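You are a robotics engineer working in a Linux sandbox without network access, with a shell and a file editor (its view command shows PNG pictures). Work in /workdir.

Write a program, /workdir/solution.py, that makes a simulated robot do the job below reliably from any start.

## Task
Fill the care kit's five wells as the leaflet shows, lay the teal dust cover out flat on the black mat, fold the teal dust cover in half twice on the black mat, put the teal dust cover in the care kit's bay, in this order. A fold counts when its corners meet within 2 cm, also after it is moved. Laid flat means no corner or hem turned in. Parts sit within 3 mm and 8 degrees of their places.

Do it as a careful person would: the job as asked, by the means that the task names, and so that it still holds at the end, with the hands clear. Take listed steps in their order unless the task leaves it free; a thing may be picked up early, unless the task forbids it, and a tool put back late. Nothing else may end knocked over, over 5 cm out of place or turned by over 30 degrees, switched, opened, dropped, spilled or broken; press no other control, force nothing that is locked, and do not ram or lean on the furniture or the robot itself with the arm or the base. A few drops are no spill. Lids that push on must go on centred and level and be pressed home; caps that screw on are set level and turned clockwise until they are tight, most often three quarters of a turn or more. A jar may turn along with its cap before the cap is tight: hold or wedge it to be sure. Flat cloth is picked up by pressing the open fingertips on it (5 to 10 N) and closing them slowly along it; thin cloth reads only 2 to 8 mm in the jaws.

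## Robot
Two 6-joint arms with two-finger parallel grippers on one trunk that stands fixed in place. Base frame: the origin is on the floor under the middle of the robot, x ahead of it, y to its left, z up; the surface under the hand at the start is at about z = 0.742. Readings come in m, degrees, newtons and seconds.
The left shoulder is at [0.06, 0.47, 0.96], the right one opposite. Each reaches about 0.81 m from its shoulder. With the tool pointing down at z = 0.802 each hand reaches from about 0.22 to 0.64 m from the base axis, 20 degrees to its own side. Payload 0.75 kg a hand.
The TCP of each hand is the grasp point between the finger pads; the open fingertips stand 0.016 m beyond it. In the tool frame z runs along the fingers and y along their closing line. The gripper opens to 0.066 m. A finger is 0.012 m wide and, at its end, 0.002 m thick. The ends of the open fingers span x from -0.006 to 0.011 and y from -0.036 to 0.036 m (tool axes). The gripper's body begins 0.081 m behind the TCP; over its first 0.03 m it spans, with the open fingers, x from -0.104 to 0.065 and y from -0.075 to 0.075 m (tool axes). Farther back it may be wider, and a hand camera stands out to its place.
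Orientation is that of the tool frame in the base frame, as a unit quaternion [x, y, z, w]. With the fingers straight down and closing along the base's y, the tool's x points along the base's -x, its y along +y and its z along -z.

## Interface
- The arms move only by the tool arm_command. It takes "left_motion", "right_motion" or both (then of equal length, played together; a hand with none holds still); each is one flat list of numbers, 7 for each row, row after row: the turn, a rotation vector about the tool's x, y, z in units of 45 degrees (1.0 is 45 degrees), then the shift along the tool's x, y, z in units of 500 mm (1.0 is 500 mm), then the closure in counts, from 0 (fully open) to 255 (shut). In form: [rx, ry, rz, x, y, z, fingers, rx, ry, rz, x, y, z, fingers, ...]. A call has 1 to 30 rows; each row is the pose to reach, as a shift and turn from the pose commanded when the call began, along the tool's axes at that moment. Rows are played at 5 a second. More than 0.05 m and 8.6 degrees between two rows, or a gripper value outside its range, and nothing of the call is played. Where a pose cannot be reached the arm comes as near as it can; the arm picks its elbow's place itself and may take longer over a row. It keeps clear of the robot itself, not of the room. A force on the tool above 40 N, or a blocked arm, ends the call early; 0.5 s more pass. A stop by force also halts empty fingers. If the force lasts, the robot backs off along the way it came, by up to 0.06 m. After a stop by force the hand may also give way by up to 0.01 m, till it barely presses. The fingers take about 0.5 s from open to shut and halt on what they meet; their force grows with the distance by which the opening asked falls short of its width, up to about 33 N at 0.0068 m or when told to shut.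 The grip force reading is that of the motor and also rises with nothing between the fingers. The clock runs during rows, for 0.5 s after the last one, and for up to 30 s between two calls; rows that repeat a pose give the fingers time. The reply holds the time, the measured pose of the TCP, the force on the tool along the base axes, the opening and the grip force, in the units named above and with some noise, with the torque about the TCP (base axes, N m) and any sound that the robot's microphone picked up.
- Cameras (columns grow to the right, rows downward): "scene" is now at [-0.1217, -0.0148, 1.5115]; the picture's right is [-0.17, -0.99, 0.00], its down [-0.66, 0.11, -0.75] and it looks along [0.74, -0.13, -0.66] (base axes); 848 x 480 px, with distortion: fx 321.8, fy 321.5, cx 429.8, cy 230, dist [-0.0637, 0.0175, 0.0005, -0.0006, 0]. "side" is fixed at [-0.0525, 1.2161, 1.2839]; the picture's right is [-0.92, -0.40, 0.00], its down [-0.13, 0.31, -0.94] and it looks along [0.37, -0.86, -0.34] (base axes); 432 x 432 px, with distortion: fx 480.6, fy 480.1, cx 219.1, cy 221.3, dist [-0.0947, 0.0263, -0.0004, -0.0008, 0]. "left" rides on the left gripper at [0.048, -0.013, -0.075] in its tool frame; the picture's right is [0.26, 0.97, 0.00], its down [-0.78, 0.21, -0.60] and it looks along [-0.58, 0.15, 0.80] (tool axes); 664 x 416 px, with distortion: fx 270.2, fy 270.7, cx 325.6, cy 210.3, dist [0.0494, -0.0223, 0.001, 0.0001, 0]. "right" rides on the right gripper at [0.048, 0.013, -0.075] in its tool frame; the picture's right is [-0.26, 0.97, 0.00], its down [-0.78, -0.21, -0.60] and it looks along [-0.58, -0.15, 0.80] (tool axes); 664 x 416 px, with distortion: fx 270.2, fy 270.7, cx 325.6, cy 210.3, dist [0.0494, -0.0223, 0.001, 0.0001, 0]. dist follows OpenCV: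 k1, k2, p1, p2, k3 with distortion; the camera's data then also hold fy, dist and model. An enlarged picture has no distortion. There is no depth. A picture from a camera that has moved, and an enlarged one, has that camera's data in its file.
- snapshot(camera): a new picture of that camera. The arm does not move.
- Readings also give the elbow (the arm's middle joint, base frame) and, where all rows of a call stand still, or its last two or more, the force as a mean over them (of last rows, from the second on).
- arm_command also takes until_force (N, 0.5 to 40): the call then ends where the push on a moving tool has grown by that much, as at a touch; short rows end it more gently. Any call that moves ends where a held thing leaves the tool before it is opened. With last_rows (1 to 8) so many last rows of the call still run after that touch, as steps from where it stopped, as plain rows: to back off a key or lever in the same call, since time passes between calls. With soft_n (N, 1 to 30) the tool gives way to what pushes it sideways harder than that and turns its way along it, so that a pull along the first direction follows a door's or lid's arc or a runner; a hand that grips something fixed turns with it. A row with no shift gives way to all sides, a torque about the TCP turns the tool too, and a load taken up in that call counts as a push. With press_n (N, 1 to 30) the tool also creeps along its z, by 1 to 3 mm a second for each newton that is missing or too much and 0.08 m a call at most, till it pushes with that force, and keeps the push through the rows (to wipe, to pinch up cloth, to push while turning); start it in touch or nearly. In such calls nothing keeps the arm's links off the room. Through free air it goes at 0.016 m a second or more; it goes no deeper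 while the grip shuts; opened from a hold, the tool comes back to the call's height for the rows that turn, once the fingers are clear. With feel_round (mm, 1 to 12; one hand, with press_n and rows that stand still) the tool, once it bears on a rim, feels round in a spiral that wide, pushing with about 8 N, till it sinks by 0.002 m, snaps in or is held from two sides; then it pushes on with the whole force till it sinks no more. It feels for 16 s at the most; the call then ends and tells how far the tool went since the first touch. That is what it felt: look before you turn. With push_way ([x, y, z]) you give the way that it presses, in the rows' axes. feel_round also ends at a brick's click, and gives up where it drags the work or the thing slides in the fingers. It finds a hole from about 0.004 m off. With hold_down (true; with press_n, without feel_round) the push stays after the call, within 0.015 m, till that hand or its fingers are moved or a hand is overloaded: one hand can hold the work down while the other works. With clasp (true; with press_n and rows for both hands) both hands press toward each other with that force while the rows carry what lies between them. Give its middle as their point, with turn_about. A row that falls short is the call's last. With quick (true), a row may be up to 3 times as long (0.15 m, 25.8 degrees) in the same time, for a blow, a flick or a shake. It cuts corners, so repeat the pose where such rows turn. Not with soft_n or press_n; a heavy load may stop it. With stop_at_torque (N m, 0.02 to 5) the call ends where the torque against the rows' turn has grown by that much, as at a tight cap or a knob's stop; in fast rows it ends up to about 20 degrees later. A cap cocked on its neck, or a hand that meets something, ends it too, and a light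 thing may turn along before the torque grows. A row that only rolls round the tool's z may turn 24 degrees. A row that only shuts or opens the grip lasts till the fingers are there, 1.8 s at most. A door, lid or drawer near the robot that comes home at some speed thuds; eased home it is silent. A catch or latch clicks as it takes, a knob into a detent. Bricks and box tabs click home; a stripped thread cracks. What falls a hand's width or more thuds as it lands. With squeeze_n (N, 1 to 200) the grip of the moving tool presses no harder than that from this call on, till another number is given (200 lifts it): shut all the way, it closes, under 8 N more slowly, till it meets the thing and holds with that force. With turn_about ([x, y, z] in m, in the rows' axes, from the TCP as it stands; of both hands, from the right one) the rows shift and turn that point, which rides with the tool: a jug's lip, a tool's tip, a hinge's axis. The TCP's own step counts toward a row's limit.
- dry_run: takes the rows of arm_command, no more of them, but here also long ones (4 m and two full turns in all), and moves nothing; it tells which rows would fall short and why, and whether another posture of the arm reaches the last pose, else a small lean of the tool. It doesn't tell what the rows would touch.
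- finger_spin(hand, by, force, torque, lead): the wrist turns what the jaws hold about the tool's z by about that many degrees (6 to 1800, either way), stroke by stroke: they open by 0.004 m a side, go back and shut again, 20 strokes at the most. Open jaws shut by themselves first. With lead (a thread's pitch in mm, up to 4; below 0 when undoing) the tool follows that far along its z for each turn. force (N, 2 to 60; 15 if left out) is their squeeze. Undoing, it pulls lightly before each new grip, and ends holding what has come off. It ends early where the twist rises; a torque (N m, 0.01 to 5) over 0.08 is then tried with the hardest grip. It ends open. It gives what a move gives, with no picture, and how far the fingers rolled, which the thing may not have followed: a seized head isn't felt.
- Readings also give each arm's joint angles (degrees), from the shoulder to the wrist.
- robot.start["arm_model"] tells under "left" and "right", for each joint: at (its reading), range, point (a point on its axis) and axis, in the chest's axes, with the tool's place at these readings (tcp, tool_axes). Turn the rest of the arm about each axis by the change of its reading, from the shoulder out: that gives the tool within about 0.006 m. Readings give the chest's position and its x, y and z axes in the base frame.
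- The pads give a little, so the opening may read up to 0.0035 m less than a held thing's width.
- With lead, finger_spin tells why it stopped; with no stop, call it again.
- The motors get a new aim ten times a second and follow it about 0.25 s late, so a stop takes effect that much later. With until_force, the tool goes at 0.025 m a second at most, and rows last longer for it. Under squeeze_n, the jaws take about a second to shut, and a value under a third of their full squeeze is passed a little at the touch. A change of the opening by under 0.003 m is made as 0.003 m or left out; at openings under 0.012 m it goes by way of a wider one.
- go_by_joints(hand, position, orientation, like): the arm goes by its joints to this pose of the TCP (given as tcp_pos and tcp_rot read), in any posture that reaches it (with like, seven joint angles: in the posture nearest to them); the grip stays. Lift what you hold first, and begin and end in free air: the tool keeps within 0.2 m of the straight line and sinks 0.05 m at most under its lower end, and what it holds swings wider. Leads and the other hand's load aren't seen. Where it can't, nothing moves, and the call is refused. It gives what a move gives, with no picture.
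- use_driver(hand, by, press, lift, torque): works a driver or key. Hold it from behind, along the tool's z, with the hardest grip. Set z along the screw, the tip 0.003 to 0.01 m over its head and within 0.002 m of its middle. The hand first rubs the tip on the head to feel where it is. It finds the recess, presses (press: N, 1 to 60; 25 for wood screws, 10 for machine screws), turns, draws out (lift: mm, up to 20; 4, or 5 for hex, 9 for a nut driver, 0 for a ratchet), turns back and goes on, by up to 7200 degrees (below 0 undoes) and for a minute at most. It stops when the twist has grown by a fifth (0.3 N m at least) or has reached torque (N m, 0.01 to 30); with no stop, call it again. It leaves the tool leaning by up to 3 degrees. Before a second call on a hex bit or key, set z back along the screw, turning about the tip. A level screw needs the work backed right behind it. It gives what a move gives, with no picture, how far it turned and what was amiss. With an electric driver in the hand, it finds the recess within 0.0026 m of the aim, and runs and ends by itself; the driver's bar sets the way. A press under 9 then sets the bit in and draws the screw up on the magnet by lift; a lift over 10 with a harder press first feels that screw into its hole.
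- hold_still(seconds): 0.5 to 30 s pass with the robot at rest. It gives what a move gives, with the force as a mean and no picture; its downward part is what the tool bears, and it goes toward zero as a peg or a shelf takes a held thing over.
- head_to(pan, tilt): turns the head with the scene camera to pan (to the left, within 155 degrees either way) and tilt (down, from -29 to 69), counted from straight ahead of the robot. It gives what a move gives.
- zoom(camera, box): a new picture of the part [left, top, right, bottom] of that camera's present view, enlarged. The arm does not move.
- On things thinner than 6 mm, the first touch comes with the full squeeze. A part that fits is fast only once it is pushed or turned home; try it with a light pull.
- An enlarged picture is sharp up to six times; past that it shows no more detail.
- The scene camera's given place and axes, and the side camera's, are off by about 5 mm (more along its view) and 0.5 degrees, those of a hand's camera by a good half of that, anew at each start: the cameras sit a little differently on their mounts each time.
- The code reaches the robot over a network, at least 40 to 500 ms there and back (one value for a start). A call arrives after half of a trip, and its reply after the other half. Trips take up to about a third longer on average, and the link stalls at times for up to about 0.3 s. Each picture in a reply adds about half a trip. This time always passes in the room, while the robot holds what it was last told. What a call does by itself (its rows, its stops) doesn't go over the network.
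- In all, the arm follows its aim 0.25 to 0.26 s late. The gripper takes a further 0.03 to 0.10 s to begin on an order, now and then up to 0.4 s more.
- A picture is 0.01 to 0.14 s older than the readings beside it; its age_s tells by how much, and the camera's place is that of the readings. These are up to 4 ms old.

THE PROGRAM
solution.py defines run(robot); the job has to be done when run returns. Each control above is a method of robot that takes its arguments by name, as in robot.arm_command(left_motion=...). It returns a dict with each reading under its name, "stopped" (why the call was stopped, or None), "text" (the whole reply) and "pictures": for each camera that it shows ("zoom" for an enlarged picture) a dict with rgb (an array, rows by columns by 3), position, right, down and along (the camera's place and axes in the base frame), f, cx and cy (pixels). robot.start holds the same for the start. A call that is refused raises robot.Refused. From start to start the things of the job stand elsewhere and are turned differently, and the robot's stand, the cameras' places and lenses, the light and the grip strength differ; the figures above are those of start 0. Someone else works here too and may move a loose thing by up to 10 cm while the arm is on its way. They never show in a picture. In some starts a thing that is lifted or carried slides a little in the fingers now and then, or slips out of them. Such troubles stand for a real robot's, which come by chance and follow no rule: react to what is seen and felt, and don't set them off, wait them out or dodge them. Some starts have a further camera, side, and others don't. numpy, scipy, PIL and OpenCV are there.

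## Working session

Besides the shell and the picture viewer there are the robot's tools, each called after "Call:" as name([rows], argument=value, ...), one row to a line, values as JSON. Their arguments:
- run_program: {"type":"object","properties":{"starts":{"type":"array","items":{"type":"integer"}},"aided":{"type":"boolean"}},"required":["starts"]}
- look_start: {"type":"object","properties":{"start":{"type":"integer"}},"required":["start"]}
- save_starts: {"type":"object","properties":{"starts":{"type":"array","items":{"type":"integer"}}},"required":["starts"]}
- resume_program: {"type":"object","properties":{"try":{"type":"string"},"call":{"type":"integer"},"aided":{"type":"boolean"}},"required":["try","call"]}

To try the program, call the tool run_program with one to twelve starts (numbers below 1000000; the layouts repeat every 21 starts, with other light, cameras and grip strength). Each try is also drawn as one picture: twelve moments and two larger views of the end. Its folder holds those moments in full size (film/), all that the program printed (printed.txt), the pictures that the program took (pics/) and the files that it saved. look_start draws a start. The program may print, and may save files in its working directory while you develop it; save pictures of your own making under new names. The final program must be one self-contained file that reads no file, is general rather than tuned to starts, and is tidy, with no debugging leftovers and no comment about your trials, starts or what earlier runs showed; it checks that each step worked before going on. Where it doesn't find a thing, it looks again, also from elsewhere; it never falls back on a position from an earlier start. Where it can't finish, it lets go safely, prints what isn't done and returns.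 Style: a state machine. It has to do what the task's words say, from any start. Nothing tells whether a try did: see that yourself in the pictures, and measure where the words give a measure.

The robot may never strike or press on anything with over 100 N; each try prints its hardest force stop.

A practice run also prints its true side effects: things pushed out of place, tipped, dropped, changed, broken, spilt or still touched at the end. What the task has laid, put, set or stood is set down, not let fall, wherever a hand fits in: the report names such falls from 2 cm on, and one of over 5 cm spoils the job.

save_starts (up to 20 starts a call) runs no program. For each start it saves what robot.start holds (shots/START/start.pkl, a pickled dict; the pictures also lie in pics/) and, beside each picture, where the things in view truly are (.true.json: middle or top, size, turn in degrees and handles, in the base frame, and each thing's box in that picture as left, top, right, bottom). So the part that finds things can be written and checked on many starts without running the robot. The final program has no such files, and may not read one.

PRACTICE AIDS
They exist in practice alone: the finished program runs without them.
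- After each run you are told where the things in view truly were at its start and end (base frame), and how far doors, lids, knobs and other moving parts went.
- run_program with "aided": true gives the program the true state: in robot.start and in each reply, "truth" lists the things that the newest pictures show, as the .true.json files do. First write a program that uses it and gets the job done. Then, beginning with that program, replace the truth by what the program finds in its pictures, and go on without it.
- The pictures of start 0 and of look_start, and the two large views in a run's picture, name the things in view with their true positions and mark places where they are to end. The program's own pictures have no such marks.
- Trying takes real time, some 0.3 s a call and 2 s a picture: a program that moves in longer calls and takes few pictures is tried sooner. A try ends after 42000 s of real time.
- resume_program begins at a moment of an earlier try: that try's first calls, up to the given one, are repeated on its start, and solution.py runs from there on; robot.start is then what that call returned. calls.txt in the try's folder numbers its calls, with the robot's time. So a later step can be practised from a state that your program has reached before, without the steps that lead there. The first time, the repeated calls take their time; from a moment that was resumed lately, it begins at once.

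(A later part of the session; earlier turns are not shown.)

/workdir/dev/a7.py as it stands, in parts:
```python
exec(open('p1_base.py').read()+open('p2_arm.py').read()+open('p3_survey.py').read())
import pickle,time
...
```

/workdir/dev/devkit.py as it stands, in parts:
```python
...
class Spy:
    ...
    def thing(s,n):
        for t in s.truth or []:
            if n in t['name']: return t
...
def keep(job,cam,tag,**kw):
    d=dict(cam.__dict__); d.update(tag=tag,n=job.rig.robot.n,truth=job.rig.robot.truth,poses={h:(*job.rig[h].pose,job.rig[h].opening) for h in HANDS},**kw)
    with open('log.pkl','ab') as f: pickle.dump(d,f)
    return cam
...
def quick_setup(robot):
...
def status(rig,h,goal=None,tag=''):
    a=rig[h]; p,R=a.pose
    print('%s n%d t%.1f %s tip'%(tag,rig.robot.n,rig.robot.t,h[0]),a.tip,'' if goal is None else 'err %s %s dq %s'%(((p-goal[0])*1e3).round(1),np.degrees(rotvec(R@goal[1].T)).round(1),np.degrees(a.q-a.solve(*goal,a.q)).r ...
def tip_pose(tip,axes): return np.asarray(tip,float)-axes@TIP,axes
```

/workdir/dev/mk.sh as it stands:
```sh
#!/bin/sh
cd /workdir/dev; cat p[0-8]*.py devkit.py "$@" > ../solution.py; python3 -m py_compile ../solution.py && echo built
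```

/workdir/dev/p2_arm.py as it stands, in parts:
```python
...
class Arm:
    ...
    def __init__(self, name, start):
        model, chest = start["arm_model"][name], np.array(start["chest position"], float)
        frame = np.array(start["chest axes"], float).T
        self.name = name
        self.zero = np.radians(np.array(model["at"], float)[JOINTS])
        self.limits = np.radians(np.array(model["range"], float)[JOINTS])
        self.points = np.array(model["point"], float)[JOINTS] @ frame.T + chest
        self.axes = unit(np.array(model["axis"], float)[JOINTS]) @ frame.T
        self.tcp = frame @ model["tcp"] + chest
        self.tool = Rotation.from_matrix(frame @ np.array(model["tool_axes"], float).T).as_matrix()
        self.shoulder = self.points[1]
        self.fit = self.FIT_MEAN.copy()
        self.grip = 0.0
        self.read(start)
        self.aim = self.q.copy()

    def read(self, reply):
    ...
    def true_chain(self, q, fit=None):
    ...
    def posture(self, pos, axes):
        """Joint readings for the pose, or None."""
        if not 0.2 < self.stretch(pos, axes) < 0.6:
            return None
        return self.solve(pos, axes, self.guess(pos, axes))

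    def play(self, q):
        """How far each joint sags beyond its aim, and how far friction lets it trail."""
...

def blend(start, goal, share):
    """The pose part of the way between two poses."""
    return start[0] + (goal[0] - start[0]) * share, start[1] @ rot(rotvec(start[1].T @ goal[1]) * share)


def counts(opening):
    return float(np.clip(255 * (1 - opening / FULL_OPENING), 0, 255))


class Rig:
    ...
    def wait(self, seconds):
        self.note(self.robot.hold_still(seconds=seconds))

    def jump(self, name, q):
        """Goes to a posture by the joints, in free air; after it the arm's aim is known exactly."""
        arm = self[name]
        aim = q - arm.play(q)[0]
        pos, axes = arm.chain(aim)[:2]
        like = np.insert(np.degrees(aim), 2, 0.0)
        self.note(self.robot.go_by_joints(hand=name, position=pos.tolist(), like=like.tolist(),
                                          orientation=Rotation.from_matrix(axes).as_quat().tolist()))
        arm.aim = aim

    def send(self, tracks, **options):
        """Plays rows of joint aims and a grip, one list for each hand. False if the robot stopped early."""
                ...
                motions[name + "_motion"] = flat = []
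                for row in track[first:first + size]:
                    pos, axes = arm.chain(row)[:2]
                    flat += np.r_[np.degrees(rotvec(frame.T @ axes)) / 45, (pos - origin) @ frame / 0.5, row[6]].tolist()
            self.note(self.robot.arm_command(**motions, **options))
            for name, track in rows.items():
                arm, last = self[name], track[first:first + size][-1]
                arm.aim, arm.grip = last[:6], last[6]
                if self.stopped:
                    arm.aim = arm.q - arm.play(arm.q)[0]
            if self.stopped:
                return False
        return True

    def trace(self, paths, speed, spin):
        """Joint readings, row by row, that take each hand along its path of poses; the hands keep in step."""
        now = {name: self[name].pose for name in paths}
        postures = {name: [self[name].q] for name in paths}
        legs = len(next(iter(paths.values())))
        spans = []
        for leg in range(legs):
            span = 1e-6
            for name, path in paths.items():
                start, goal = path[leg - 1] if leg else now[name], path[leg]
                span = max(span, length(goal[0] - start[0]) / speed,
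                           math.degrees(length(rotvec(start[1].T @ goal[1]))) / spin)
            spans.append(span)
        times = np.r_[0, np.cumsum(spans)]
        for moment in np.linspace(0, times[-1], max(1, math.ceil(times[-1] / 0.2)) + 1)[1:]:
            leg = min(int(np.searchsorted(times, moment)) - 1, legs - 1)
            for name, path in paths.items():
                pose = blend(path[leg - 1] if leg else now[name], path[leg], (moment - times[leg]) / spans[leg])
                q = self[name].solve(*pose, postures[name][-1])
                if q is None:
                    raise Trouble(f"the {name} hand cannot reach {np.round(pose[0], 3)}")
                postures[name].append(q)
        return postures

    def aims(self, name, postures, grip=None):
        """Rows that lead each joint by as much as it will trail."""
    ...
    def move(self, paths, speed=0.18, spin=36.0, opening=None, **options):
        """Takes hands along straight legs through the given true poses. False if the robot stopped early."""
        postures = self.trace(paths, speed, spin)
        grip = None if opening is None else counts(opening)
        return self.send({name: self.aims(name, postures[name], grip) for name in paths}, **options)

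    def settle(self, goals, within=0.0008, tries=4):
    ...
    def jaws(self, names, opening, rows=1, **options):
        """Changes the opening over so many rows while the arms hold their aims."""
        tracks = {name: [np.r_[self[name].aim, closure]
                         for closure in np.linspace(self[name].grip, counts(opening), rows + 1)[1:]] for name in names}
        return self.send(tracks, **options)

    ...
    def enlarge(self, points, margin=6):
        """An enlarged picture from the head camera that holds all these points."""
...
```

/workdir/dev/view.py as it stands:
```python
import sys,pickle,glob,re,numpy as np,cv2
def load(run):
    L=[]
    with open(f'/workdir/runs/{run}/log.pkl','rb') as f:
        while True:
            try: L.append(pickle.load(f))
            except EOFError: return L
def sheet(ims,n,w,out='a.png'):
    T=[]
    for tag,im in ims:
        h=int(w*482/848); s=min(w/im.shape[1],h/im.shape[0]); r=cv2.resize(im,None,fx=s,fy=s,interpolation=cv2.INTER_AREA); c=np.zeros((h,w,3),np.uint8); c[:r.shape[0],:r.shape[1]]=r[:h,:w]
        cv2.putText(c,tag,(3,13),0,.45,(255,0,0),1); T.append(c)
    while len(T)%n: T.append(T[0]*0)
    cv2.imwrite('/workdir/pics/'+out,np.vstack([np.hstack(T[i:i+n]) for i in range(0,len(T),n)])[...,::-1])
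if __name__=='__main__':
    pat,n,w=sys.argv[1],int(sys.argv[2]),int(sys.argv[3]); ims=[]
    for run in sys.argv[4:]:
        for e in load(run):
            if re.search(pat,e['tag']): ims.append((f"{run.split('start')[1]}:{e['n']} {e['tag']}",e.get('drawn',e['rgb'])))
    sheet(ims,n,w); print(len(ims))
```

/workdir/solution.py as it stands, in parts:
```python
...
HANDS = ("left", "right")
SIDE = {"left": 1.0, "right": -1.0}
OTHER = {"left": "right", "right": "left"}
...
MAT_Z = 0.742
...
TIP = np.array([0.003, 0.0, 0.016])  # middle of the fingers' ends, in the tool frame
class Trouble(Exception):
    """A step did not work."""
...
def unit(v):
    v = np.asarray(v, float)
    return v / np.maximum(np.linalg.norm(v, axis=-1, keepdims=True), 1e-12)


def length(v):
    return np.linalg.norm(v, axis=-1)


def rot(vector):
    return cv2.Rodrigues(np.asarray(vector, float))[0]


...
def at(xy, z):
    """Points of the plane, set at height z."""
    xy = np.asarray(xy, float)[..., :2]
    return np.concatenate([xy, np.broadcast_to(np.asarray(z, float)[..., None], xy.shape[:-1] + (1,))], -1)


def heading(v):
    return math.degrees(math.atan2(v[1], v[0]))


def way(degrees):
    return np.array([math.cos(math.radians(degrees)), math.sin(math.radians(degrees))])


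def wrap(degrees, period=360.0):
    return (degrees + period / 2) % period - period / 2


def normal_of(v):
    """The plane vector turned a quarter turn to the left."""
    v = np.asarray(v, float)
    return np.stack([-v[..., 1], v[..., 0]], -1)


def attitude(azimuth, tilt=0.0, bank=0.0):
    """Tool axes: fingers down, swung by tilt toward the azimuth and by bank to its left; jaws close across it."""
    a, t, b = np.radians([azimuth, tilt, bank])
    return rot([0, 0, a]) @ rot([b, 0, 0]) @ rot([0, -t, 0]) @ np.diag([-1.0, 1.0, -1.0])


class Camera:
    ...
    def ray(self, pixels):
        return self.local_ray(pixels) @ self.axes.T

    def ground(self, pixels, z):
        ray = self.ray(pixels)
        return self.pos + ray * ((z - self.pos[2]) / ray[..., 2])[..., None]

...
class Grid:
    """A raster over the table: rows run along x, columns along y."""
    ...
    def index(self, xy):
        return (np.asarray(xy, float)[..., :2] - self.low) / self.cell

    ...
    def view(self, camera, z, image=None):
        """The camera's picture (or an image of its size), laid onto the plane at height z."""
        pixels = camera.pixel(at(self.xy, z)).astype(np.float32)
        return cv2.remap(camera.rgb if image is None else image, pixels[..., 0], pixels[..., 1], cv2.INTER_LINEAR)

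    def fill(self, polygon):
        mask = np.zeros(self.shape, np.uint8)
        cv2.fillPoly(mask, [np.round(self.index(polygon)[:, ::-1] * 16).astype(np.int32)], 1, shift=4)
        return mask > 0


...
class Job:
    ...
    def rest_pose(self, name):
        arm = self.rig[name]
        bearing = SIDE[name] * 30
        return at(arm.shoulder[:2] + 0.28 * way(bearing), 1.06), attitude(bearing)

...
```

View /workdir/pics/b.png

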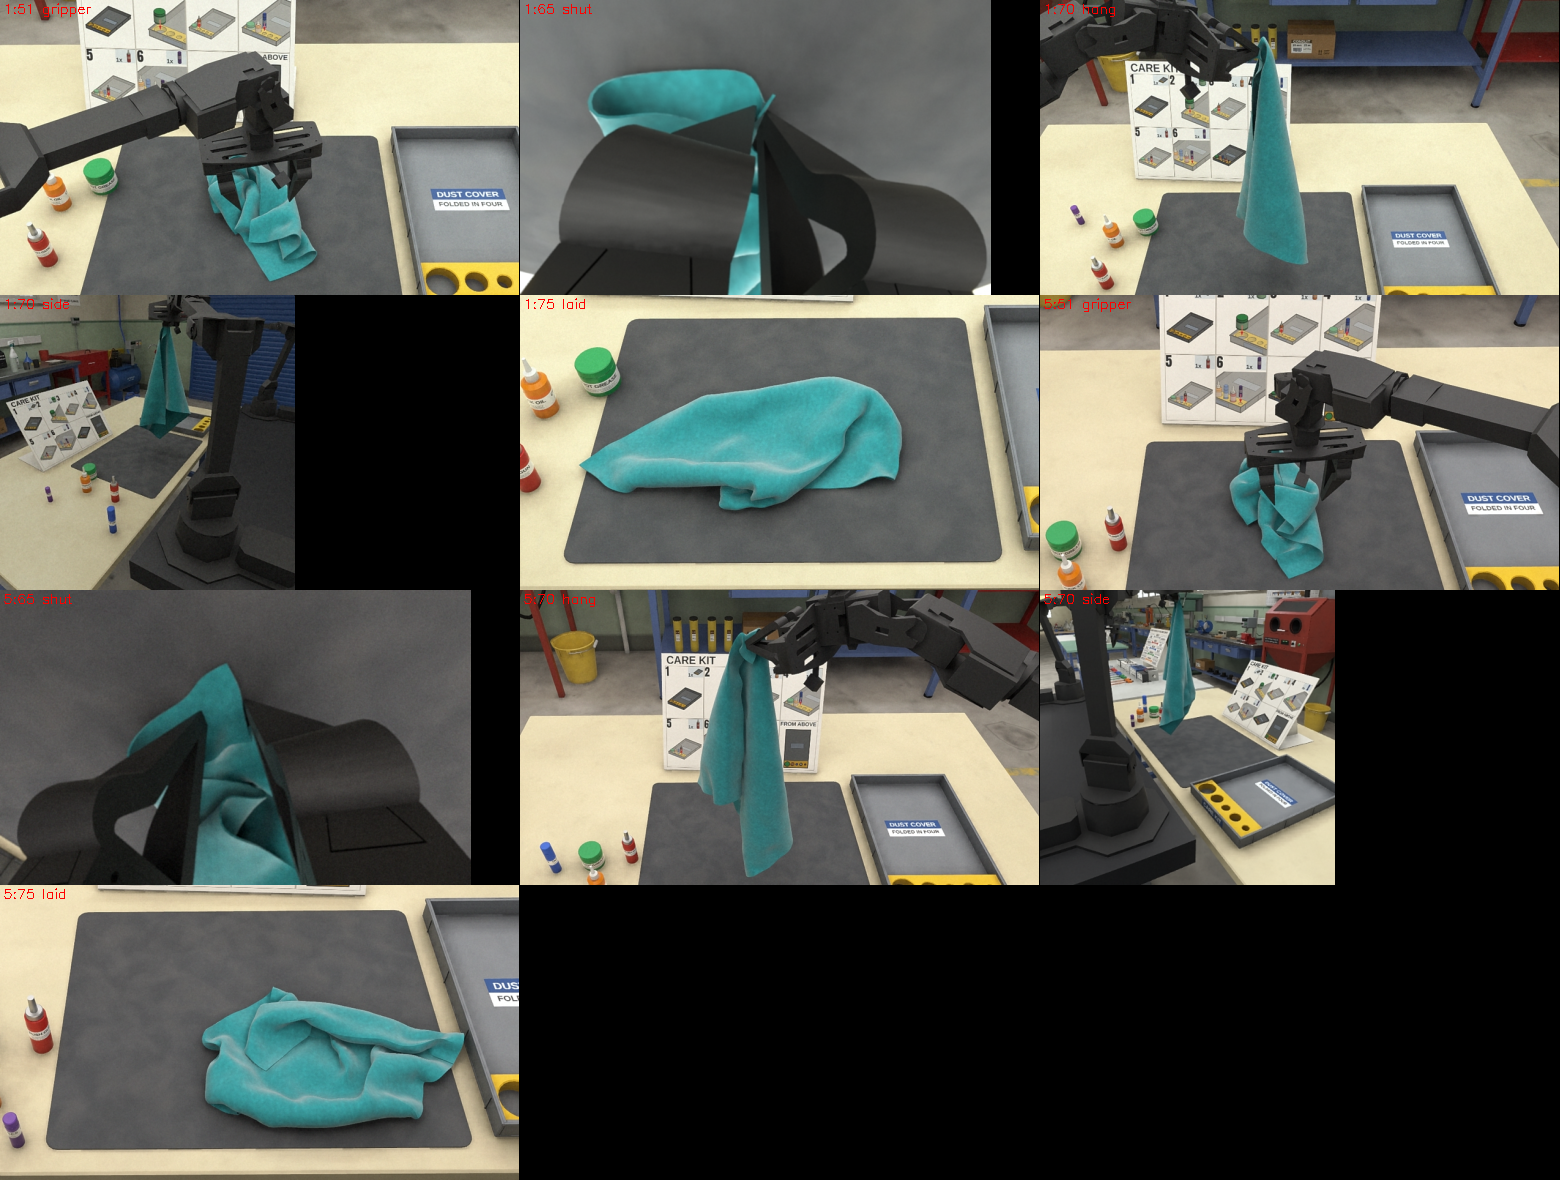

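```bash
cd /workdir/dev
python3 - <<'E'
s=open('p2_arm.py').read()
s=s.replace("""                if self.stopped:
                    arm.aim = arm.q - arm.play(arm.q)[0]
""","""                if self.stopped:
                    arm.aim, arm.adrift = arm.q.copy(), True
""")
s=s.replace("        self.aim = self.q.copy()\n","        self.aim, self.adrift = self.q.copy(), True\n")
s=s.replace("        arm.aim = aim\n","        arm.aim, arm.adrift = aim, False\n")
a=s.index("    def trace("); b=s.index("        legs = len(")
s=s[:a]+'''    def trace(self, paths, speed, spin, begin=None):
        """Joint readings, row by row, that take each hand along its path of poses; the hands keep in step."""
        postures = {name: [begin[name] if begin else self[name].q] for name in paths}
        now = {name: self[name].true_chain(postures[name][0])[:2] for name in paths}
'''+s[b:]
s=s.replace('''        postures = self.trace(paths, speed, spin)
        grip = None if opening is None else counts(opening)
        return self.send({name: self.aims(name, postures[name], grip) for name in paths}, **options)
''','''        return self.follow(self.trace(paths, speed, spin), opening, **options)

    def follow(self, postures, opening=None, **options):
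        grip = None if opening is None else counts(opening)
        return self.send({name: self.aims(name, track, grip) for name, track in postures.items()}, **options)
''')
s=s.replace('''def blend(start''','''def tip_pose(tip, axes):
    """The tool pose that puts the fingers' ends at tip."""
    return np.asarray(tip, float) - axes @ TIP, axes


def blend(start''')
open('p2_arm.py','w').write(s)
s=open('devkit.py').read()
s=s.replace("def tip_pose(tip,axes): return np.asarray(tip,float)-axes@TIP,axes\n","")
s+='''
import builtins
def print(*a,**k):
    with open('out.txt','a') as f: builtins.print(*a,**k,file=f)
def cover(spy):
    t=spy.thing('cover')
    return None if t is None else 'open %.2f top %.3f corners %s'%(t['lies_open'],t['top_z'],t['own_corners'])
'''
open('devkit.py','w').write(s)
E
cat > p4_plan.py <<'E'

# ---------------------------------------------------------------- keeping clear of things

def box_points(low, high, step=0.025):
    """Points on the faces of a box."""
    axes = [np.linspace(a, b, max(2, round((b - a) / step) + 1)) for a, b in zip(low, high)]
    points = np.stack(np.meshgrid(*axes), -1).reshape(-1, 3)
    return points[(np.isclose(points, low) | np.isclose(points, high)).any(1)]


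HAND_BOXES = np.array([[[-0.104, -0.075, -0.13], [0.065, 0.075, -0.081]],  # gripper body
                       [[0.034, -0.028, -0.09], [0.063, 0.028, -0.06]],  # hand camera
                       [[-0.04, -0.04, -0.24], [0.04, 0.04, -0.13]]])  # wrist
BODY_POINTS = np.vstack([box_points(*box) for box in HAND_BOXES])


def finger_points(opening):
    depth = np.array([0.0, 0.008, 0.018, 0.03, 0.045, 0.06, 0.08])
    return np.vstack([np.c_[TIP[0] + sx * (0.006 + 0.2 * depth),
                            sy * (opening / 2 + outer * (0.003 + 0.4 * depth)), TIP[2] - depth]
                      for sx in (-1, 0, 1) for sy in (-1, 1) for outer in (0, 1)])


class Block:
    """Something that stands on the table: a rounded rectangle in plan, up to a height."""

    def __init__(self, centre, top, radius=0.0, half=(0.0, 0.0), turn=0.0):
        self.centre, self.top, self.radius, self.half = np.array(centre[:2], float), top, radius, np.array(half, float)
        self.axes = np.array([way(turn), way(turn + 90)])

    def aside(self, xy):
        """Distance in plan."""
        return length(np.maximum(abs((xy[..., :2] - self.centre) @ self.axes.T) - self.half, 0)) - self.radius

    def gap(self, points):
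        aside, above = self.aside(points), points[..., 2] - self.top
        return np.hypot(np.maximum(aside, 0), np.maximum(above, 0)) + np.minimum(np.maximum(aside, above), 0)


def least_gap(blocks, points):
    return min((float(block.gap(points).min()) for block in blocks), default=1.0)


def hand_gap(pose, opening, blocks):
    """The least distance from the hand to the blocks, and from all of it but the fingers to the mat."""
    body = pose[0] + BODY_POINTS @ pose[1].T
    fingers = pose[0] + finger_points(opening) @ pose[1].T
    return min(body[:, 2].min() - MAT_Z, least_gap(blocks, np.vstack([body, fingers])))


def forearm_gap(arm, q, blocks):
    points = arm.true_chain(q)[2]
    line = np.linspace(points[2], points[4], 8)
    return min(line[:, 2].min() - MAT_Z, least_gap(blocks, line)) - 0.045


def between_hands(first, second, opening=0.03):
    """The least distance between two hands."""
    if length(first[0] - second[0]) > 0.55:
        return 0.1
    gaps = []
    for one, two in ((first, second), (second, first)):
        local = (one[0] + np.vstack([BODY_POINTS, finger_points(opening)]) @ one[1].T - two[0]) @ two[1]
        for low, high in HAND_BOXES:
            gaps.append(length(np.maximum(np.maximum(low - local, local - high), 0)).min())
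    return min(min(gaps), length(first[0] - second[0]) - opening - 0.02)


def leaned(arm, tip, axes, stretch=0.575):
    """The pose with the fingers' ends at tip, its axes swung away from the shoulder just enough to reach there."""
    pivot = at(-normal_of(way(arm.bearing(tip))), 0.0)
    poses = [tip_pose(tip, rot(pivot * math.radians(swing)) @ axes) for swing in range(0, 112, 2)]
    stretches = np.array([arm.stretch(*pose) for pose in poses])
    return poses[int(np.argmax(stretches <= max(stretch, stretches.min())))]


def lifted(arm, pose, z):
    """The pose, raised to at least this height of the fingers' ends."""
    tip = pose[0] + pose[1] @ TIP
    return leaned(arm, at(tip, z), pose[1], max(0.585, arm.stretch(*pose))) if tip[2] < z else pose


def travel(rig, goals, blocks, opening=None, floor=0.9):
    """Takes empty hands up, across and down to their goal poses."""
    for name in goals:
        arm = rig[name]
        if arm.adrift:
            rig.move({name: [lifted(arm, arm.pose, floor)]})
            rig.jump(name, arm.q)
    best = None
    for height in (floor, floor + 0.07, floor + 0.15):
        try:
            rise = rig.trace({name: [lifted(rig[name], rig[name].pose, height)] for name in goals}, 0.2, 38)
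            above = {name: rig[name].posture(*lifted(rig[name], goal, height)) for name, goal in goals.items()}
            if any(q is None for q in above.values()):
                continue
            descent = rig.trace({name: [goal] for name, goal in goals.items()}, 0.18, 38, above)
        except Trouble:
            continue
        rows = 1 + int(max(np.max(abs(above[name] - rise[name][-1]) / np.radians([4.5, 5, 7, 8, 8, 8])) for name in goals))
        across = {name: np.linspace(rise[name][-1], above[name], rows + 1) for name in goals}
        gap = 1.0
        for k in range(0, rows + 1, 2):
            poses = {name: rig[name].true_chain(across[name][k] if name in goals else rig[name].q)[:2] for name in HANDS}
            gap = min([gap, between_hands(*poses.values())] + [hand_gap(poses[name], 0.05, blocks) for name in goals])
        if best is None or gap > best[0]:
            best = gap, {name: rise[name][:-1] + list(across[name]) + descent[name][1:] for name in goals}
        if gap > 0.025:
            break
    if best is None or best[0] < 0.005:
        raise Trouble("there is no clear way for the hand")
    if not rig.follow(best[1], opening):
        raise Trouble(f"the hand was stopped on its way: {rig.stopped}")

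E
cat > p6_cloth.py <<'E'

# ---------------------------------------------------------------- seeing the cloth

CLOTH = np.array([0.40, 0.30])
DIAGONAL = float(length(CLOTH))
CLOTH_Z = MAT_Z + 0.0012


def teal(camera):
    """Mask of the cloth's colour."""
    red, green, blue = cv2.split(cv2.GaussianBlur(camera.rgb.astype(np.float32), (0, 0), 0.8))
    cyan = np.minimum(green, blue)
    return (cyan - red > 0.24 * cyan + 4) & (abs(green - blue) < 0.55 * (np.maximum(green, blue) - red))


class Outline:
    """The cloth's silhouette, laid onto the mat's plane."""

    def __init__(self, camera, contour):
        self.camera = camera
        self.cut_off = bool(((contour < 2) | (contour > camera.size - 3)).any())
        points = camera.ground(contour, CLOTH_Z)[:, :2]
        if cv2.contourArea(points.astype(np.float32), True) < 0:
            points = points[::-1]
        closed = np.vstack([points, points[:1]])
        run = np.r_[0, np.cumsum(length(np.diff(closed, axis=0)))]
        marks = np.arange(0, run[-1], 0.001)
        self.points = np.c_[np.interp(marks, run, closed[:, 0]), np.interp(marks, run, closed[:, 1])]
        self.area = cv2.contourArea(points.astype(np.float32))
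        self.grid = Grid(points.min(0) - 0.06, points.max(0) + 0.06, 0.002)
        self.mask = self.grid.fill(points)
        self.centre = self.grid.xy[self.mask].mean(0)
        self.depth = self.grid.cell * (ndimage.distance_transform_edt(self.mask) - ndimage.distance_transform_edt(~self.mask))

    def inside(self, xy):
        """How far inside the silhouette these points lie; below zero outside."""
        return self.grid.read(self.depth, xy, -0.06, 1)

    def inward(self, xy, radius=0.04):
        near = self.grid.xy[self.mask & (length(self.grid.xy - xy) < radius)]
        return unit(near.mean(0) - xy) if len(near) else unit(self.centre - xy)

    def farthest(self, direction):
        return self.points[np.argmax(self.points @ direction)]


def find_cloth(camera):
    mask = cv2.morphologyEx(teal(camera).astype(np.uint8), cv2.MORPH_OPEN, np.ones((2, 2), np.uint8))
    mask = cv2.morphologyEx(mask, cv2.MORPH_CLOSE, np.ones((3, 3), np.uint8))
    contours = [c[:, 0].astype(float) for c in cv2.findContours(mask, cv2.RETR_EXTERNAL, cv2.CHAIN_APPROX_NONE)[0]
                if len(c) > 20]
    contours = [c for c in contours if (camera.ray(c)[:, 2] < -0.2).all() and camera.ground(c, CLOTH_Z)[:, 0].min() < 0.8]
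    if not contours:
        return None
    outline = Outline(camera, max(contours, key=lambda c: cv2.contourArea(c.astype(np.float32))))
    return outline if outline.area > 0.003 else None


# ---------------------------------------------------------------- handling the cloth

SHOULDER_STIFFNESS = 270.0  # N m a radian


def pinch_options(arm, point, jaw_way, blocks, opening, weight=1.0):
    """Tool axes that can pinch at this point of the table, as (cost, axes), best first.

    jaw_way is the heading along which the jaws had best close.
    """
    options, bearing = [], arm.bearing(point)
    for swing, tilt in itertools.product(range(-120, 121, 10), (-15, 0, 10, 20, 28, 34, 40)):
        axes = attitude(bearing + swing, tilt)
        pose = tip_pose(at(point, CLOTH_Z), axes)
        stretch = arm.stretch(*pose)
        if 0.24 < stretch < 0.59:
            off = abs(wrap(bearing + swing + 90 - jaw_way, 180))
            cost = weight * (off / 20) ** 2 + (tilt / 25) ** 2 + (swing / 70) ** 2 + max(0, stretch - 0.565) * 80
            options.append((cost, pose))
    for cost, pose in sorted(options, key=lambda option: option[0]):
        if hand_gap(pose, opening, blocks) > 0.008:
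            q = arm.posture(*pose)
            if q is not None and abs(q[5]) < 2.5 and abs(q[4]) > 0.3 and forearm_gap(arm, q, blocks) > 0.01:
                yield cost, pose[1]


def rest_height(axes, surface):
    """Height of the middle of the fingers' ends when their lower edge is on the surface."""
    return surface + 0.005 * abs(axes[2, 0])


def pinch(rig, grasps, blocks, opening=0.03, surface=CLOTH_Z, force=7.0, hover=0.03):
    """Presses open fingertips on the cloth and closes them along it. grasps: {hand: (point, axes)}."""
    def poses(rise):
        return {name: tip_pose(at(point, rest_height(axes, surface) + (rise[name] if isinstance(rise, dict) else rise)), axes)
                for name, (point, axes) in grasps.items()}

    travel(rig, poses(hover), blocks, opening)
    sink = {name: -force * length(point - rig[name].shoulder[:2]) ** 2 / SHOULDER_STIFFNESS - 0.001
            for name, (point, _) in grasps.items()}
    rig.move({name: [pose] for name, pose in poses(sink).items()}, speed=0.035)
    rig.jaws(grasps, 0.0, rows=4)

E
cat > exp3.py <<'E'
def dev_blocks(job):
    c=job.mat.centre
    return [Block(c+[0,-.395],.774,half=(.188,.12)),Block(c+[-.148,-.39],.842,.02,half=(0,.07)),Block(c+[.33,0.03],.85,half=(.1,.25)),Block(c+[.37,0.03],1.01,half=(.08,.25))]
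def carry(rig,h,tips,axes): return [leaned(rig[h],np.array(t,float),axes) for t in tips]
def run(robot):
    t0=time.time(); spy,job,rig=quick_setup(robot); mat=job.mat; c=mat.centre; blocks=dev_blocks(job)
    def see(tag):
        cam=rig.enlarge(at([[.25,c[1]-.3],[.25,c[1]+.36],[.7,c[1]-.3],[.7,c[1]+.36]],MAT_Z)); o=find_cloth(cam); keep(job,cam,tag); print(tag,spy.n,spy.t,cover(spy),'area',o and round(o.area,4)); return o
    def best(h,g,jaw): return next(pinch_options(rig[h],g,jaw,blocks,.03),(99,None))
    def rest(hs): travel(rig,{h:job.rest_pose(h) for h in hs},blocks)
    def letgo(hs):
        rig.jaws(hs,.03); rig.move({h:[leaned(rig[h],rig[h].tip+[0,0,.05],rig[h].pose[1],.59)] for h in hs},speed=.08)
    try:
        o=see('first'); tip=o.farthest(np.array([-1.,0])); inw=o.inward(tip); g=tip+.022*inw; jaw=heading(inw)+90
        h=min(HANDS,key=lambda h:best(h,g,jaw)[0]); pinch(rig,{h:(g,best(h,g,jaw)[1])},blocks); status(rig,h,None,'pinched')
        for k in range(2):
            a=rig[h]; s=SIDE[h]; n=OTHER[h]
            y0=np.clip(-.16*s,c[1]-.17,c[1]+.23); p0=np.array([.38,y0]); d=way(s*72)
            R=attitude(a.bearing(p0),10); t=a.tip
            ok=rig.move({h:carry(rig,h,[t+[0,0,.04]],a.pose[1])},speed=.08) and rig.move({h:[leaned(a,t+[0,0,.15],a.pose[1])]+carry(rig,h,[at((t[:2]+p0)/2,1.1),at(p0,1.26)],R)})
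            status(rig,h,None,'hang'); rig.wait(1.0)
            keep(job,rig.enlarge(at(p0,1.26)+np.array([[0,-.2,0.03],[0,.2,-.55]])),'hang'); print(cover(spy))
            rig.move({h:carry(rig,h,[at(p0+d*.1,1.19),at(p0+d*.22,1.09),at(p0+d*.33,.99),at(p0+d*.42,.98)],R)},speed=.13)
            o=see('tail'); tip=o.farthest(-d); inw=o.inward(tip); g=tip+.02*inw; jaw=heading(inw)+90
            print('tail',tip,'dist',length(tip-a.tip[:2]),'h',a.tip[2]-MAT_Z,'inw',heading(inw))
            cost,R2=best(n,g,jaw); pinch(rig,{n:(g,R2)},blocks); status(rig,n,None,'pinched')
            if k==0:
                rig.move({h:carry(rig,h,[at(g+d*.27,.80)],R)}); letgo([h]); rest([h]); h=n
        cy=float(np.clip(c[1],-.1,.12)); half=.225
        Rs={h:attitude(-SIDE[h]*45,10) for h in HANDS}
        rig.move({n:carry(rig,n,[rig[n].tip+[0,0,.04]],rig[n].pose[1])},speed=.08)
        mid=(rig['left'].tip+rig['right'].tip)/2
        def both(x,y,z,half): return {h:leaned(rig[h],np.array([x,y+SIDE[h]*half,z]),Rs[h]) for h in HANDS}
        def go(steps,**k):
            P=[both(*s) for s in steps]; return rig.move({h:[p[h] for p in P] for h in HANDS},**k)
        go([(.42,(mid[1]+cy)/2,1.0,.19),(.36,cy,1.05,.215),(.29,cy,1.03,half)],speed=.13); rig.wait(1.)
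        keep(job,rig.enlarge(np.array([[.29,cy-.28,1.05],[.29,cy+.28,1.05],[.29,cy,.74]])),'diag'); print(cover(spy),rig['left'].opening,rig['right'].opening)
        go([(.30,cy,.99,half),(.53,cy,.775,half),(.58,cy,.755,half),(.59,cy,.75,half)],speed=.1); letgo(HANDS); rest(HANDS)
        o=see('folded')
    except Trouble as e: print('TROUBLE',e)
    print(time.time()-t0)
E
./mk.sh exp3.py
```

```text
built
```

Call:
run_program(starts=[0,1,2,5,3,6,9,12], aided=true)

```text
start 0: the program ran to its end; ended at 161 s after 84 calls; force stops 0; side effects: none; picture: runs/006_start0/film.png
truly, at the start (base frame, m): small grease tub middle [0.309, 0.429, 0.764], turned 64.0 degrees; oil dropper bottle middle [0.455, 0.404, 0.789], turned -153.0 degrees; spare tap tube middle [0.472, 0.466, 0.784], turned -106.0 degrees; push grease gun middle [0.605, 0.455, 0.789], turned 47.0 degrees; fuse vial middle [0.557, 0.459, 0.768], turned -100.0 degrees; teal dust cover middle [0.506, 0.051, 0.767], its own corners [[0.529, 0.1, 0.743], [0.612, 0.043, 0.744], [0.464, 0.088, 0.779], [0.361, 0.024, 0.743]], 18% lying open; black mat top [0.48, 0.12, 0.742], turned -90.0 degrees; care kit's bay top [0.515, -0.275, 0.744], turned -90.0 degrees; care kit case middle [0.482, -0.275, 0.757], turned -90.0 degrees
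truly, at the end (base frame, m): small grease tub middle [0.309, 0.429, 0.764], turned 64.0 degrees; oil dropper bottle middle [0.455, 0.404, 0.789], turned -153.0 degrees; spare tap tube middle [0.472, 0.466, 0.784], turned -106.0 degrees; push grease gun middle [0.605, 0.455, 0.789], turned 47.0 degrees; fuse vial middle [0.557, 0.459, 0.768], turned -100.0 degrees; teal dust cover middle [0.565, 0.11, 0.748], its own corners [[0.568, -0.108, 0.747], [0.576, -0.106, 0.743], [0.525, 0.325, 0.743], [0.433, 0.255, 0.752]], 39% lying open; black mat top [0.48, 0.12, 0.742], turned -90.0 degrees; care kit's bay top [0.515, -0.275, 0.744], turned -90.0 degrees

start 1: the program ran to its end; ended at 163 s after 85 calls; force stops 0; side effects: none; picture: runs/006_start1/film.png
truly, at the start (base frame, m): small grease tub middle [0.551, 0.331, 0.765], turned -171.0 degrees; oil dropper bottle middle [0.507, 0.396, 0.789], turned 150.0 degrees; spare tap tube middle [0.313, 0.494, 0.784], turned -66.0 degrees; push grease gun middle [0.388, 0.386, 0.789], turned -175.0 degrees; fuse vial middle [0.573, 0.502, 0.768], turned -5.0 degrees; teal dust cover middle [0.497, 0.06, 0.762], its own corners [[0.512, 0.115, 0.743], [0.608, 0.097, 0.743], [0.414, 0.062, 0.754], [0.345, 0.026, 0.743]], 21% lying open; black mat top [0.48, 0.07, 0.742], turned -90.0 degrees; care kit's bay top [0.515, -0.325, 0.744], turned -90.0 degrees; care kit case middle [0.482, -0.325, 0.757], turned -90.0 degrees
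truly, at the end (base frame, m): small grease tub middle [0.555, 0.333, 0.765], turned -166.0 degrees; oil dropper bottle middle [0.507, 0.396, 0.789], turned 150.0 degrees; spare tap tube middle [0.313, 0.494, 0.784], turned -66.0 degrees; push grease gun middle [0.388, 0.386, 0.789], turned -175.0 degrees; fuse vial middle [0.573, 0.502, 0.768], turned -5.0 degrees; teal dust cover middle [0.442, -0.098, 0.754], its own corners [[0.386, 0.049, 0.745], [0.473, 0.044, 0.743], [0.496, -0.13, 0.756], [0.502, -0.174, 0.758]], 28% lying open; black mat top [0.48, 0.07, 0.742], turned -90.0 degrees; care kit's bay top [0.515, -0.325, 0.744], turned -90.0 degrees; care kit case middle [0.482, -0.325, 0.757], turned -90.0 degrees

start 2: the program ran to its end; ended at 171 s after 86 calls; force stops 0; side effects: none; picture: runs/006_start2/film.png
truly, at the start (base frame, m): small grease tub middle [0.314, 0.096, 0.764], turned -86.0 degrees; oil dropper bottle middle [0.376, 0.255, 0.789], turned -178.0 degrees; spare tap tube middle [0.378, 0.164, 0.784], turned -102.0 degrees; push grease gun middle [0.469, 0.33, 0.789], turned 18.0 degrees; fuse vial middle [0.549, 0.128, 0.768], turned 152.0 degrees; teal dust cover middle [0.489, -0.123, 0.767], its own corners [[0.524, -0.077, 0.743], [0.592, -0.155, 0.743], [0.504, -0.099, 0.806], [0.324, -0.089, 0.743]], 21% lying open; black mat top [0.48, -0.18, 0.742], turned -90.0 degrees; care kit's bay top [0.515, -0.575, 0.744], turned -90.0 degrees; care kit case middle [0.482, -0.575, 0.757], turned -90.0 degrees; care kit leaflet middle [0.801, -0.129, 0.873], turned -92.0 degrees
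truly, at the end (base frame, m): small grease tub middle [0.314, 0.096, 0.764], turned -86.0 degrees; oil dropper bottle middle [0.376, 0.255, 0.789], turned -178.0 degrees; spare tap tube middle [0.378, 0.164, 0.784], turned -102.0 degrees; push grease gun middle [0.469, 0.33, 0.789], turned 18.0 degrees; fuse vial middle [0.574, 0.142, 0.748], turned 120.0 degrees; teal dust cover middle [0.468, -0.271, 0.755], its own corners [[0.422, -0.151, 0.743], [0.532, -0.193, 0.743], [0.502, -0.216, 0.747], [0.542, -0.297, 0.784]], 26% lying open; black mat top [0.48, -0.18, 0.742], turned -90.0 degrees; care kit's bay top [0.515, -0.575, 0.744], turned -90.0 degrees; care kit case middle [0.482, -0.575, 0.757], turned -90.0 degrees

start 5: the program ran to its end; ended at 147 s after 83 calls; force stops 0; side effects: none; picture: runs/006_start5/film.png
truly, at the start (base frame, m): small grease tub middle [0.421, 0.277, 0.764], turned -158.0 degrees; oil dropper bottle middle [0.341, 0.247, 0.789], turned -169.0 degrees; spare tap tube middle [0.401, 0.357, 0.784], turned -85.0 degrees; push grease gun middle [0.429, 0.191, 0.789], turned 27.0 degrees; fuse vial middle [0.29, 0.202, 0.768], turned -23.0 degrees; teal dust cover middle [0.522, -0.07, 0.766], its own corners [[0.559, -0.017, 0.743], [0.627, -0.089, 0.743], [0.496, -0.043, 0.797], [0.359, -0.088, 0.743]], 21% lying open; black mat top [0.48, -0.08, 0.742], turned -90.0 degrees; care kit's bay top [0.515, -0.475, 0.744], turned -90.0 degrees; care kit case middle [0.482, -0.475, 0.757], turned -90.0 degrees
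truly, at the end (base frame, m): small grease tub middle [0.421, 0.277, 0.764], turned -158.0 degrees; oil dropper bottle middle [0.341, 0.247, 0.789], turned -169.0 degrees; spare tap tube middle [0.401, 0.357, 0.784], turned -85.0 degrees; push grease gun middle [0.429, 0.191, 0.789], turned 27.0 degrees; fuse vial middle [0.29, 0.202, 0.768], turned -23.0 degrees; teal dust cover middle [0.546, 0.053, 0.755], its own corners [[0.541, 0.044, 0.746], [0.347, 0.025, 0.745], [0.66, 0.132, 0.743], [0.458, -0.03, 0.745]], 30% lying open; black mat top [0.48, -0.08, 0.742], turned -90.0 degrees; care kit's bay top [0.515, -0.475, 0.744], turned -90.0 degrees; care kit case middle [0.482, -0.475, 0.757], turned -90.0 degrees

start 3: the program ran to its end; ended at 152 s after 86 calls; force stops 0; side effects: none; picture: runs/006_start3/film.png
truly, at the start (base frame, m): small grease tub middle [0.44, 0.466, 0.764], turned 74.0 degrees; oil dropper bottle middle [0.327, 0.223, 0.789], turned 61.0 degrees; spare tap tube middle [0.359, 0.294, 0.784], turned -77.0 degrees; push grease gun middle [0.532, 0.251, 0.789], turned 36.0 degrees; fuse vial middle [0.407, 0.275, 0.768], turned -98.0 degrees; teal dust cover middle [0.46, -0.152, 0.767], its own corners [[0.502, -0.112, 0.743], [0.579, -0.156, 0.743], [0.43, -0.1, 0.767], [0.304, -0.143, 0.743]], 20% lying open; black mat top [0.48, -0.08, 0.742], turned -90.0 degrees; care kit's bay top [0.515, -0.475, 0.744], turned -90.0 degrees
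truly, at the end (base frame, m): small grease tub middle [0.44, 0.466, 0.764], turned 74.0 degrees; oil dropper bottle middle [0.327, 0.223, 0.789], turned 61.0 degrees; spare tap tube middle [0.359, 0.294, 0.784], turned -77.0 degrees; push grease gun middle [0.532, 0.251, 0.789], turned 36.0 degrees; fuse vial middle [0.407, 0.275, 0.768], turned -98.0 degrees; teal dust cover middle [0.45, -0.246, 0.754], its own corners [[0.46, -0.132, 0.743], [0.548, -0.171, 0.743], [0.479, -0.331, 0.79], [0.491, -0.285, 0.748]], 28% lying open; black mat top [0.48, -0.08, 0.742], turned -90.0 degrees; care kit's bay top [0.515, -0.475, 0.744], turned -90.0 degrees; care kit case middle [0.482, -0.475, 0.757], turned -90.0 degrees

start 6: the program ran to its end; ended at 153 s after 85 calls; force stops 0; side effects: none; picture: runs/006_start6/film.png
truly, at the start (base frame, m): small grease tub middle [0.476, 0.448, 0.764], turned -158.0 degrees; oil dropper bottle middle [0.375, 0.445, 0.789], turned -63.0 degrees; spare tap tube middle [0.349, 0.532, 0.784], turned -112.0 degrees; push grease gun middle [0.523, 0.556, 0.789], turned 86.0 degrees; fuse vial middle [0.319, 0.467, 0.768], turned -177.0 degrees; teal dust cover middle [0.497, 0.111, 0.766], its own corners [[0.535, 0.154, 0.743], [0.608, 0.08, 0.745], [0.532, 0.127, 0.809], [0.351, 0.154, 0.743]], 18% lying open; black mat top [0.48, 0.12, 0.742], turned -90.0 degrees; care kit's bay top [0.515, -0.275, 0.744], turned -90.0 degrees; care kit case middle [0.482, -0.275, 0.757], turned -90.0 degrees
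truly, at the end (base frame, m): small grease tub middle [0.476, 0.448, 0.764], turned -158.0 degrees; oil dropper bottle middle [0.375, 0.445, 0.789], turned -63.0 degrees; spare tap tube middle [0.349, 0.532, 0.784], turned -112.0 degrees; push grease gun middle [0.523, 0.556, 0.789], turned 86.0 degrees; fuse vial middle [0.319, 0.467, 0.768], turned -177.0 degrees; teal dust cover middle [0.498, 0.124, 0.75], its own corners [[0.608, -0.118, 0.75], [0.353, 0.03, 0.756], [0.604, 0.367, 0.758], [0.348, 0.22, 0.745]], 50% lying open; black mat top [0.48, 0.12, 0.742], turned -90.0 degrees; care kit's bay top [0.515, -0.275, 0.744], turned -90.0 degrees

start 9: the program ran to its end; ended at 163 s after 86 calls; force stops 0; side effects: none; picture: runs/006_start9/film.png
truly, at the start (base frame, m): small grease tub middle [0.562, 0.521, 0.764], turned -133.0 degrees; oil dropper bottle middle [0.638, 0.433, 0.789], turned -114.0 degrees; spare tap tube middle [0.364, 0.471, 0.784], turned -114.0 degrees; push grease gun middle [0.297, 0.509, 0.789], turned -42.0 degrees; fuse vial middle [0.58, 0.452, 0.768], turned -174.0 degrees; teal dust cover middle [0.523, 0.168, 0.766], its own corners [[0.565, 0.214, 0.743], [0.634, 0.138, 0.743], [0.53, 0.21, 0.81], [0.359, 0.206, 0.743]], 21% lying open; black mat top [0.48, 0.12, 0.742], turned -90.0 degrees; care kit's bay top [0.515, -0.275, 0.744], turned -90.0 degrees; care kit case middle [0.482, -0.275, 0.757], turned -90.0 degrees
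truly, at the end (base frame, m): small grease tub middle [0.562, 0.521, 0.764], turned -133.0 degrees; oil dropper bottle middle [0.638, 0.433, 0.789], turned -114.0 degrees; spare tap tube middle [0.364, 0.471, 0.784], turned -114.0 degrees; push grease gun middle [0.297, 0.509, 0.789], turned -42.0 degrees; fuse vial middle [0.58, 0.452, 0.768], turned -174.0 degrees; teal dust cover middle [0.533, 0.084, 0.748], its own corners [[0.581, 0.325, 0.751], [0.345, 0.234, 0.743], [0.492, -0.115, 0.743], [0.514, -0.052, 0.746]], 66% lying open; black mat top [0.48, 0.12, 0.742], turned -90.0 degrees; care kit's bay top [0.515, -0.275, 0.744], turned -90.0 degrees

start 12: the program ran to its end; ended at 181 s after 86 calls; force stops 0; side effects: none; picture: runs/006_start12/film.png
truly, at the start (base frame, m): small grease tub middle [0.497, 0.286, 0.764], turned -96.0 degrees; oil dropper bottle middle [0.426, 0.233, 0.789], turned -78.0 degrees; spare tap tube middle [0.369, 0.347, 0.784], turned -106.0 degrees; push grease gun middle [0.641, 0.233, 0.789], turned -95.0 degrees; fuse vial middle [0.444, 0.296, 0.768], turned 12.0 degrees; teal dust cover middle [0.49, -0.142, 0.766], its own corners [[0.509, -0.081, 0.743], [0.598, -0.139, 0.743], [0.477, -0.097, 0.805], [0.331, -0.162, 0.743]], 20% lying open; black mat top [0.48, -0.08, 0.742], turned -90.0 degrees; care kit's bay top [0.515, -0.475, 0.744], turned -90.0 degrees; care kit case middle [0.482, -0.475, 0.757], turned -90.0 degrees
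truly, at the end (base frame, m): small grease tub middle [0.497, 0.286, 0.764], turned -96.0 degrees; oil dropper bottle middle [0.426, 0.233, 0.789], turned -78.0 degrees; spare tap tube middle [0.369, 0.347, 0.784], turned -106.0 degrees; push grease gun middle [0.641, 0.233, 0.789], turned -95.0 degrees; fuse vial middle [0.444, 0.296, 0.768], turned 12.0 degrees; teal dust cover middle [0.527, -0.048, 0.748], its own corners [[0.48, 0.125, 0.75], [0.385, 0.055, 0.743], [0.581, -0.316, 0.743], [0.392, -0.084, 0.754]], 49% lying open; black mat top [0.48, -0.08, 0.742], turned -90.0 degrees; care kit's bay top [0.515, -0.475, 0.744], turned -90.0 degrees; care kit case middle [0.482, -0.475, 0.757], turned -90.0 degrees
```

```bash
cd /workdir; cp runs/006_*/cal_*.pkl dev/cache/; for s in 0 1 2 5 3 6 9 12; do echo == $s; grep -E 'tail \[|TROUBLE|stopped|reply|^folded|^[0-9]|pinched' runs/006_start$s/out.txt | sed 's/tip.*w / w /' | cut -c1-200; done;  python3 dev/view.py 'tail|diag|folded' 4 400 006_start{0,1,2,5,3,6,9,12}
```

```text
== 0
pinched n52 t72.7 l  w 0.0046
tail [0.3985 0.0765] dist 0.30038427949414415 h 0.2376960187642968 inw 58.637546635600174
pinched n62 t101.1 r  w 0.005
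tail [0.4664 0.056 ] dist 0.2986140826450256 h 0.2370325167092182 inw -73.2430879386688
pinched n75 t138.2 l  w 0.0084
folded 84 160.6 open 0.39 top 0.766 corners [[0.568, -0.108, 0.747], [0.576, -0.106, 0.743], [0.525, 0.325, 0.743], [0.433, 0.255, 0.752]] area 0.055
865.157252073288
== 1
pinched n52 t76.3 l  w 0.0065
   [stopped] 53 stopped in row 3 (left hand): the held thing left the tool; the commanded pose is now the measured one
tail [ 0.3962 -0.0466] dist 0.3684390823154875 h 0.24760561596720376 inw 79.27006112295425
pinched n61 t103.0 r  w 0.0074
tail [0.4662 0.0918] dist 0.3310507183141312 h 0.23454314279228305 inw -109.33774886354236
pinched n76 t137.2 l  w 0.0
folded 85 162.8 open 0.28 top 0.781 corners [[0.386, 0.049, 0.745], [0.473, 0.044, 0.743], [0.496, -0.13, 0.756], [0.502, -0.174, 0.758]] area 0.0378
806.4931962490082
== 2
pinched n52 t76.7 r  w 0.0
   [stopped] 53 stopped in row 3 (right hand): the held thing left the tool; the commanded pose is now the measured one
tail [ 0.3185 -0.0836] dist 0.3250602675830869 h 0.24612378888050068 inw -37.66410718228532
pinched n62 t107.4 l  w 0.0
tail [ 0.3557 -0.172 ] dist 0.4387440143704594 h 0.2346878962360005 inw 67.90367432808944
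pinched n77 t148.0 r  w 0.007
folded 86 170.5 open 0.26 top 0.790 corners [[0.422, -0.151, 0.743], [0.532, -0.193, 0.743], [0.502, -0.216, 0.747], [0.542, -0.297, 0.784]] area 0.0349
697.7996346950531
== 5
pinched n52 t68.0 r  w 0.0
tail [ 0.5082 -0.0019] dist 0.24402986916240077 h 0.23919915137824965 inw -71.83816582166243
pinched n61 t96.2 l  w 0.0063
tail [0.4925 0.0228] dist 0.2161196853073261 h 0.2352262719237671 inw 63.05511484664555
pinched n74 t126.4 r  w 0.0018
folded 83 147.1 open 0.30 top 0.785 corners [[0.541, 0.044, 0.746], [0.347, 0.025, 0.745], [0.66, 0.132, 0.743], [0.458, -0.03, 0.745]] area 0.0438
703.2517645359039
== 3
   [stopped] 52 stopped in row 3 (right hand): the held thing left the tool; the commanded pose is now the measured one
pinched n52 t66.7 r  w 0.0074
tail [ 0.3795 -0.1114] dist 0.18695737029445042 h 0.24733332704640953 inw -79.20721256958454
pinched n62 t93.6 l  w 0.0
tail [ 0.3455 -0.2337] dist 0.4992851306150755 h 0.2357000157078123 inw 69.38999479469142
pinched n77 t131.3 r  w 0.0076
folded 86 151.3 open 0.28 top 0.791 corners [[0.46, -0.132, 0.743], [0.548, -0.171, 0.743], [0.479, -0.331, 0.79], [0.491, -0.285, 0.748]] area 0.0351
602.3912484645844
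== 6
pinched n52 t73.9 l  w 0.0012
tail [0.4178 0.0317] dist 0.32143106922532494 h 0.23918127048210513 inw 97.33627319473939
pinched n61 t97.7 r  w 0.0021
tail [0.3884 0.1752] dist 0.43251994236763597 h 0.2368059423122444 inw -53.307157364775414
   [stopped] 74 stopped in row 2 (left hand): the held thing left the tool; the commanded pose is now the measured one
pinched n74 t129.1 l  w 0.0152
folded 85 152.9 open 0.50 top 0.780 corners [[0.608, -0.118, 0.75], [0.353, 0.03, 0.756], [0.604, 0.367, 0.758], [0.348, 0.22, 0.745]] area 0.0704
731.9171664714813
== 9
   [stopped] 52 stopped in row 2 (left hand): the held thing left the tool; the commanded pose is now the measured one
pinched n52 t76.4 l  w 0.0144
tail [0.3838 0.1038] dist 0.2714507493753752 h 0.24679890812793592 inw 66.56864312627575
pinched n62 t103.2 r  w 0.0022
tail [0.4413 0.0457] dist 0.29220136256734736 h 0.2387623713505329 inw -55.53963063678146
pinched n77 t138.9 l  w 0.0025
folded 86 162.2 open 0.66 top 0.779 corners [[0.581, 0.325, 0.751], [0.345, 0.234, 0.743], [0.492, -0.115, 0.743], [0.514, -0.052, 0.746]] area 0.0944
778.5347504615784
== 12
pinched n52 t87.3 r  w 0.0
   [stopped] 53 stopped in row 3 (right hand): the held thing left the tool; the commanded pose is now the measured one
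tail [ 0.4788 -0.0819] dist 0.17281491198856883 h 0.247099668155233 inw -62.28951330041624
pinched n62 t119.1 l  w 0.0064
tail [ 0.4598 -0.008 ] dist 0.2527488751327263 h 0.23413697584839832 inw 96.1782862294983
pinched n77 t156.8 r  w 0.0021
folded 86 180.2 open 0.49 top 0.771 corners [[0.48, 0.125, 0.75], [0.385, 0.055, 0.743], [0.581, -0.316, 0.743], [0.392, -0.084, 0.754]] area 0.0656
923.5091876983643
32
```

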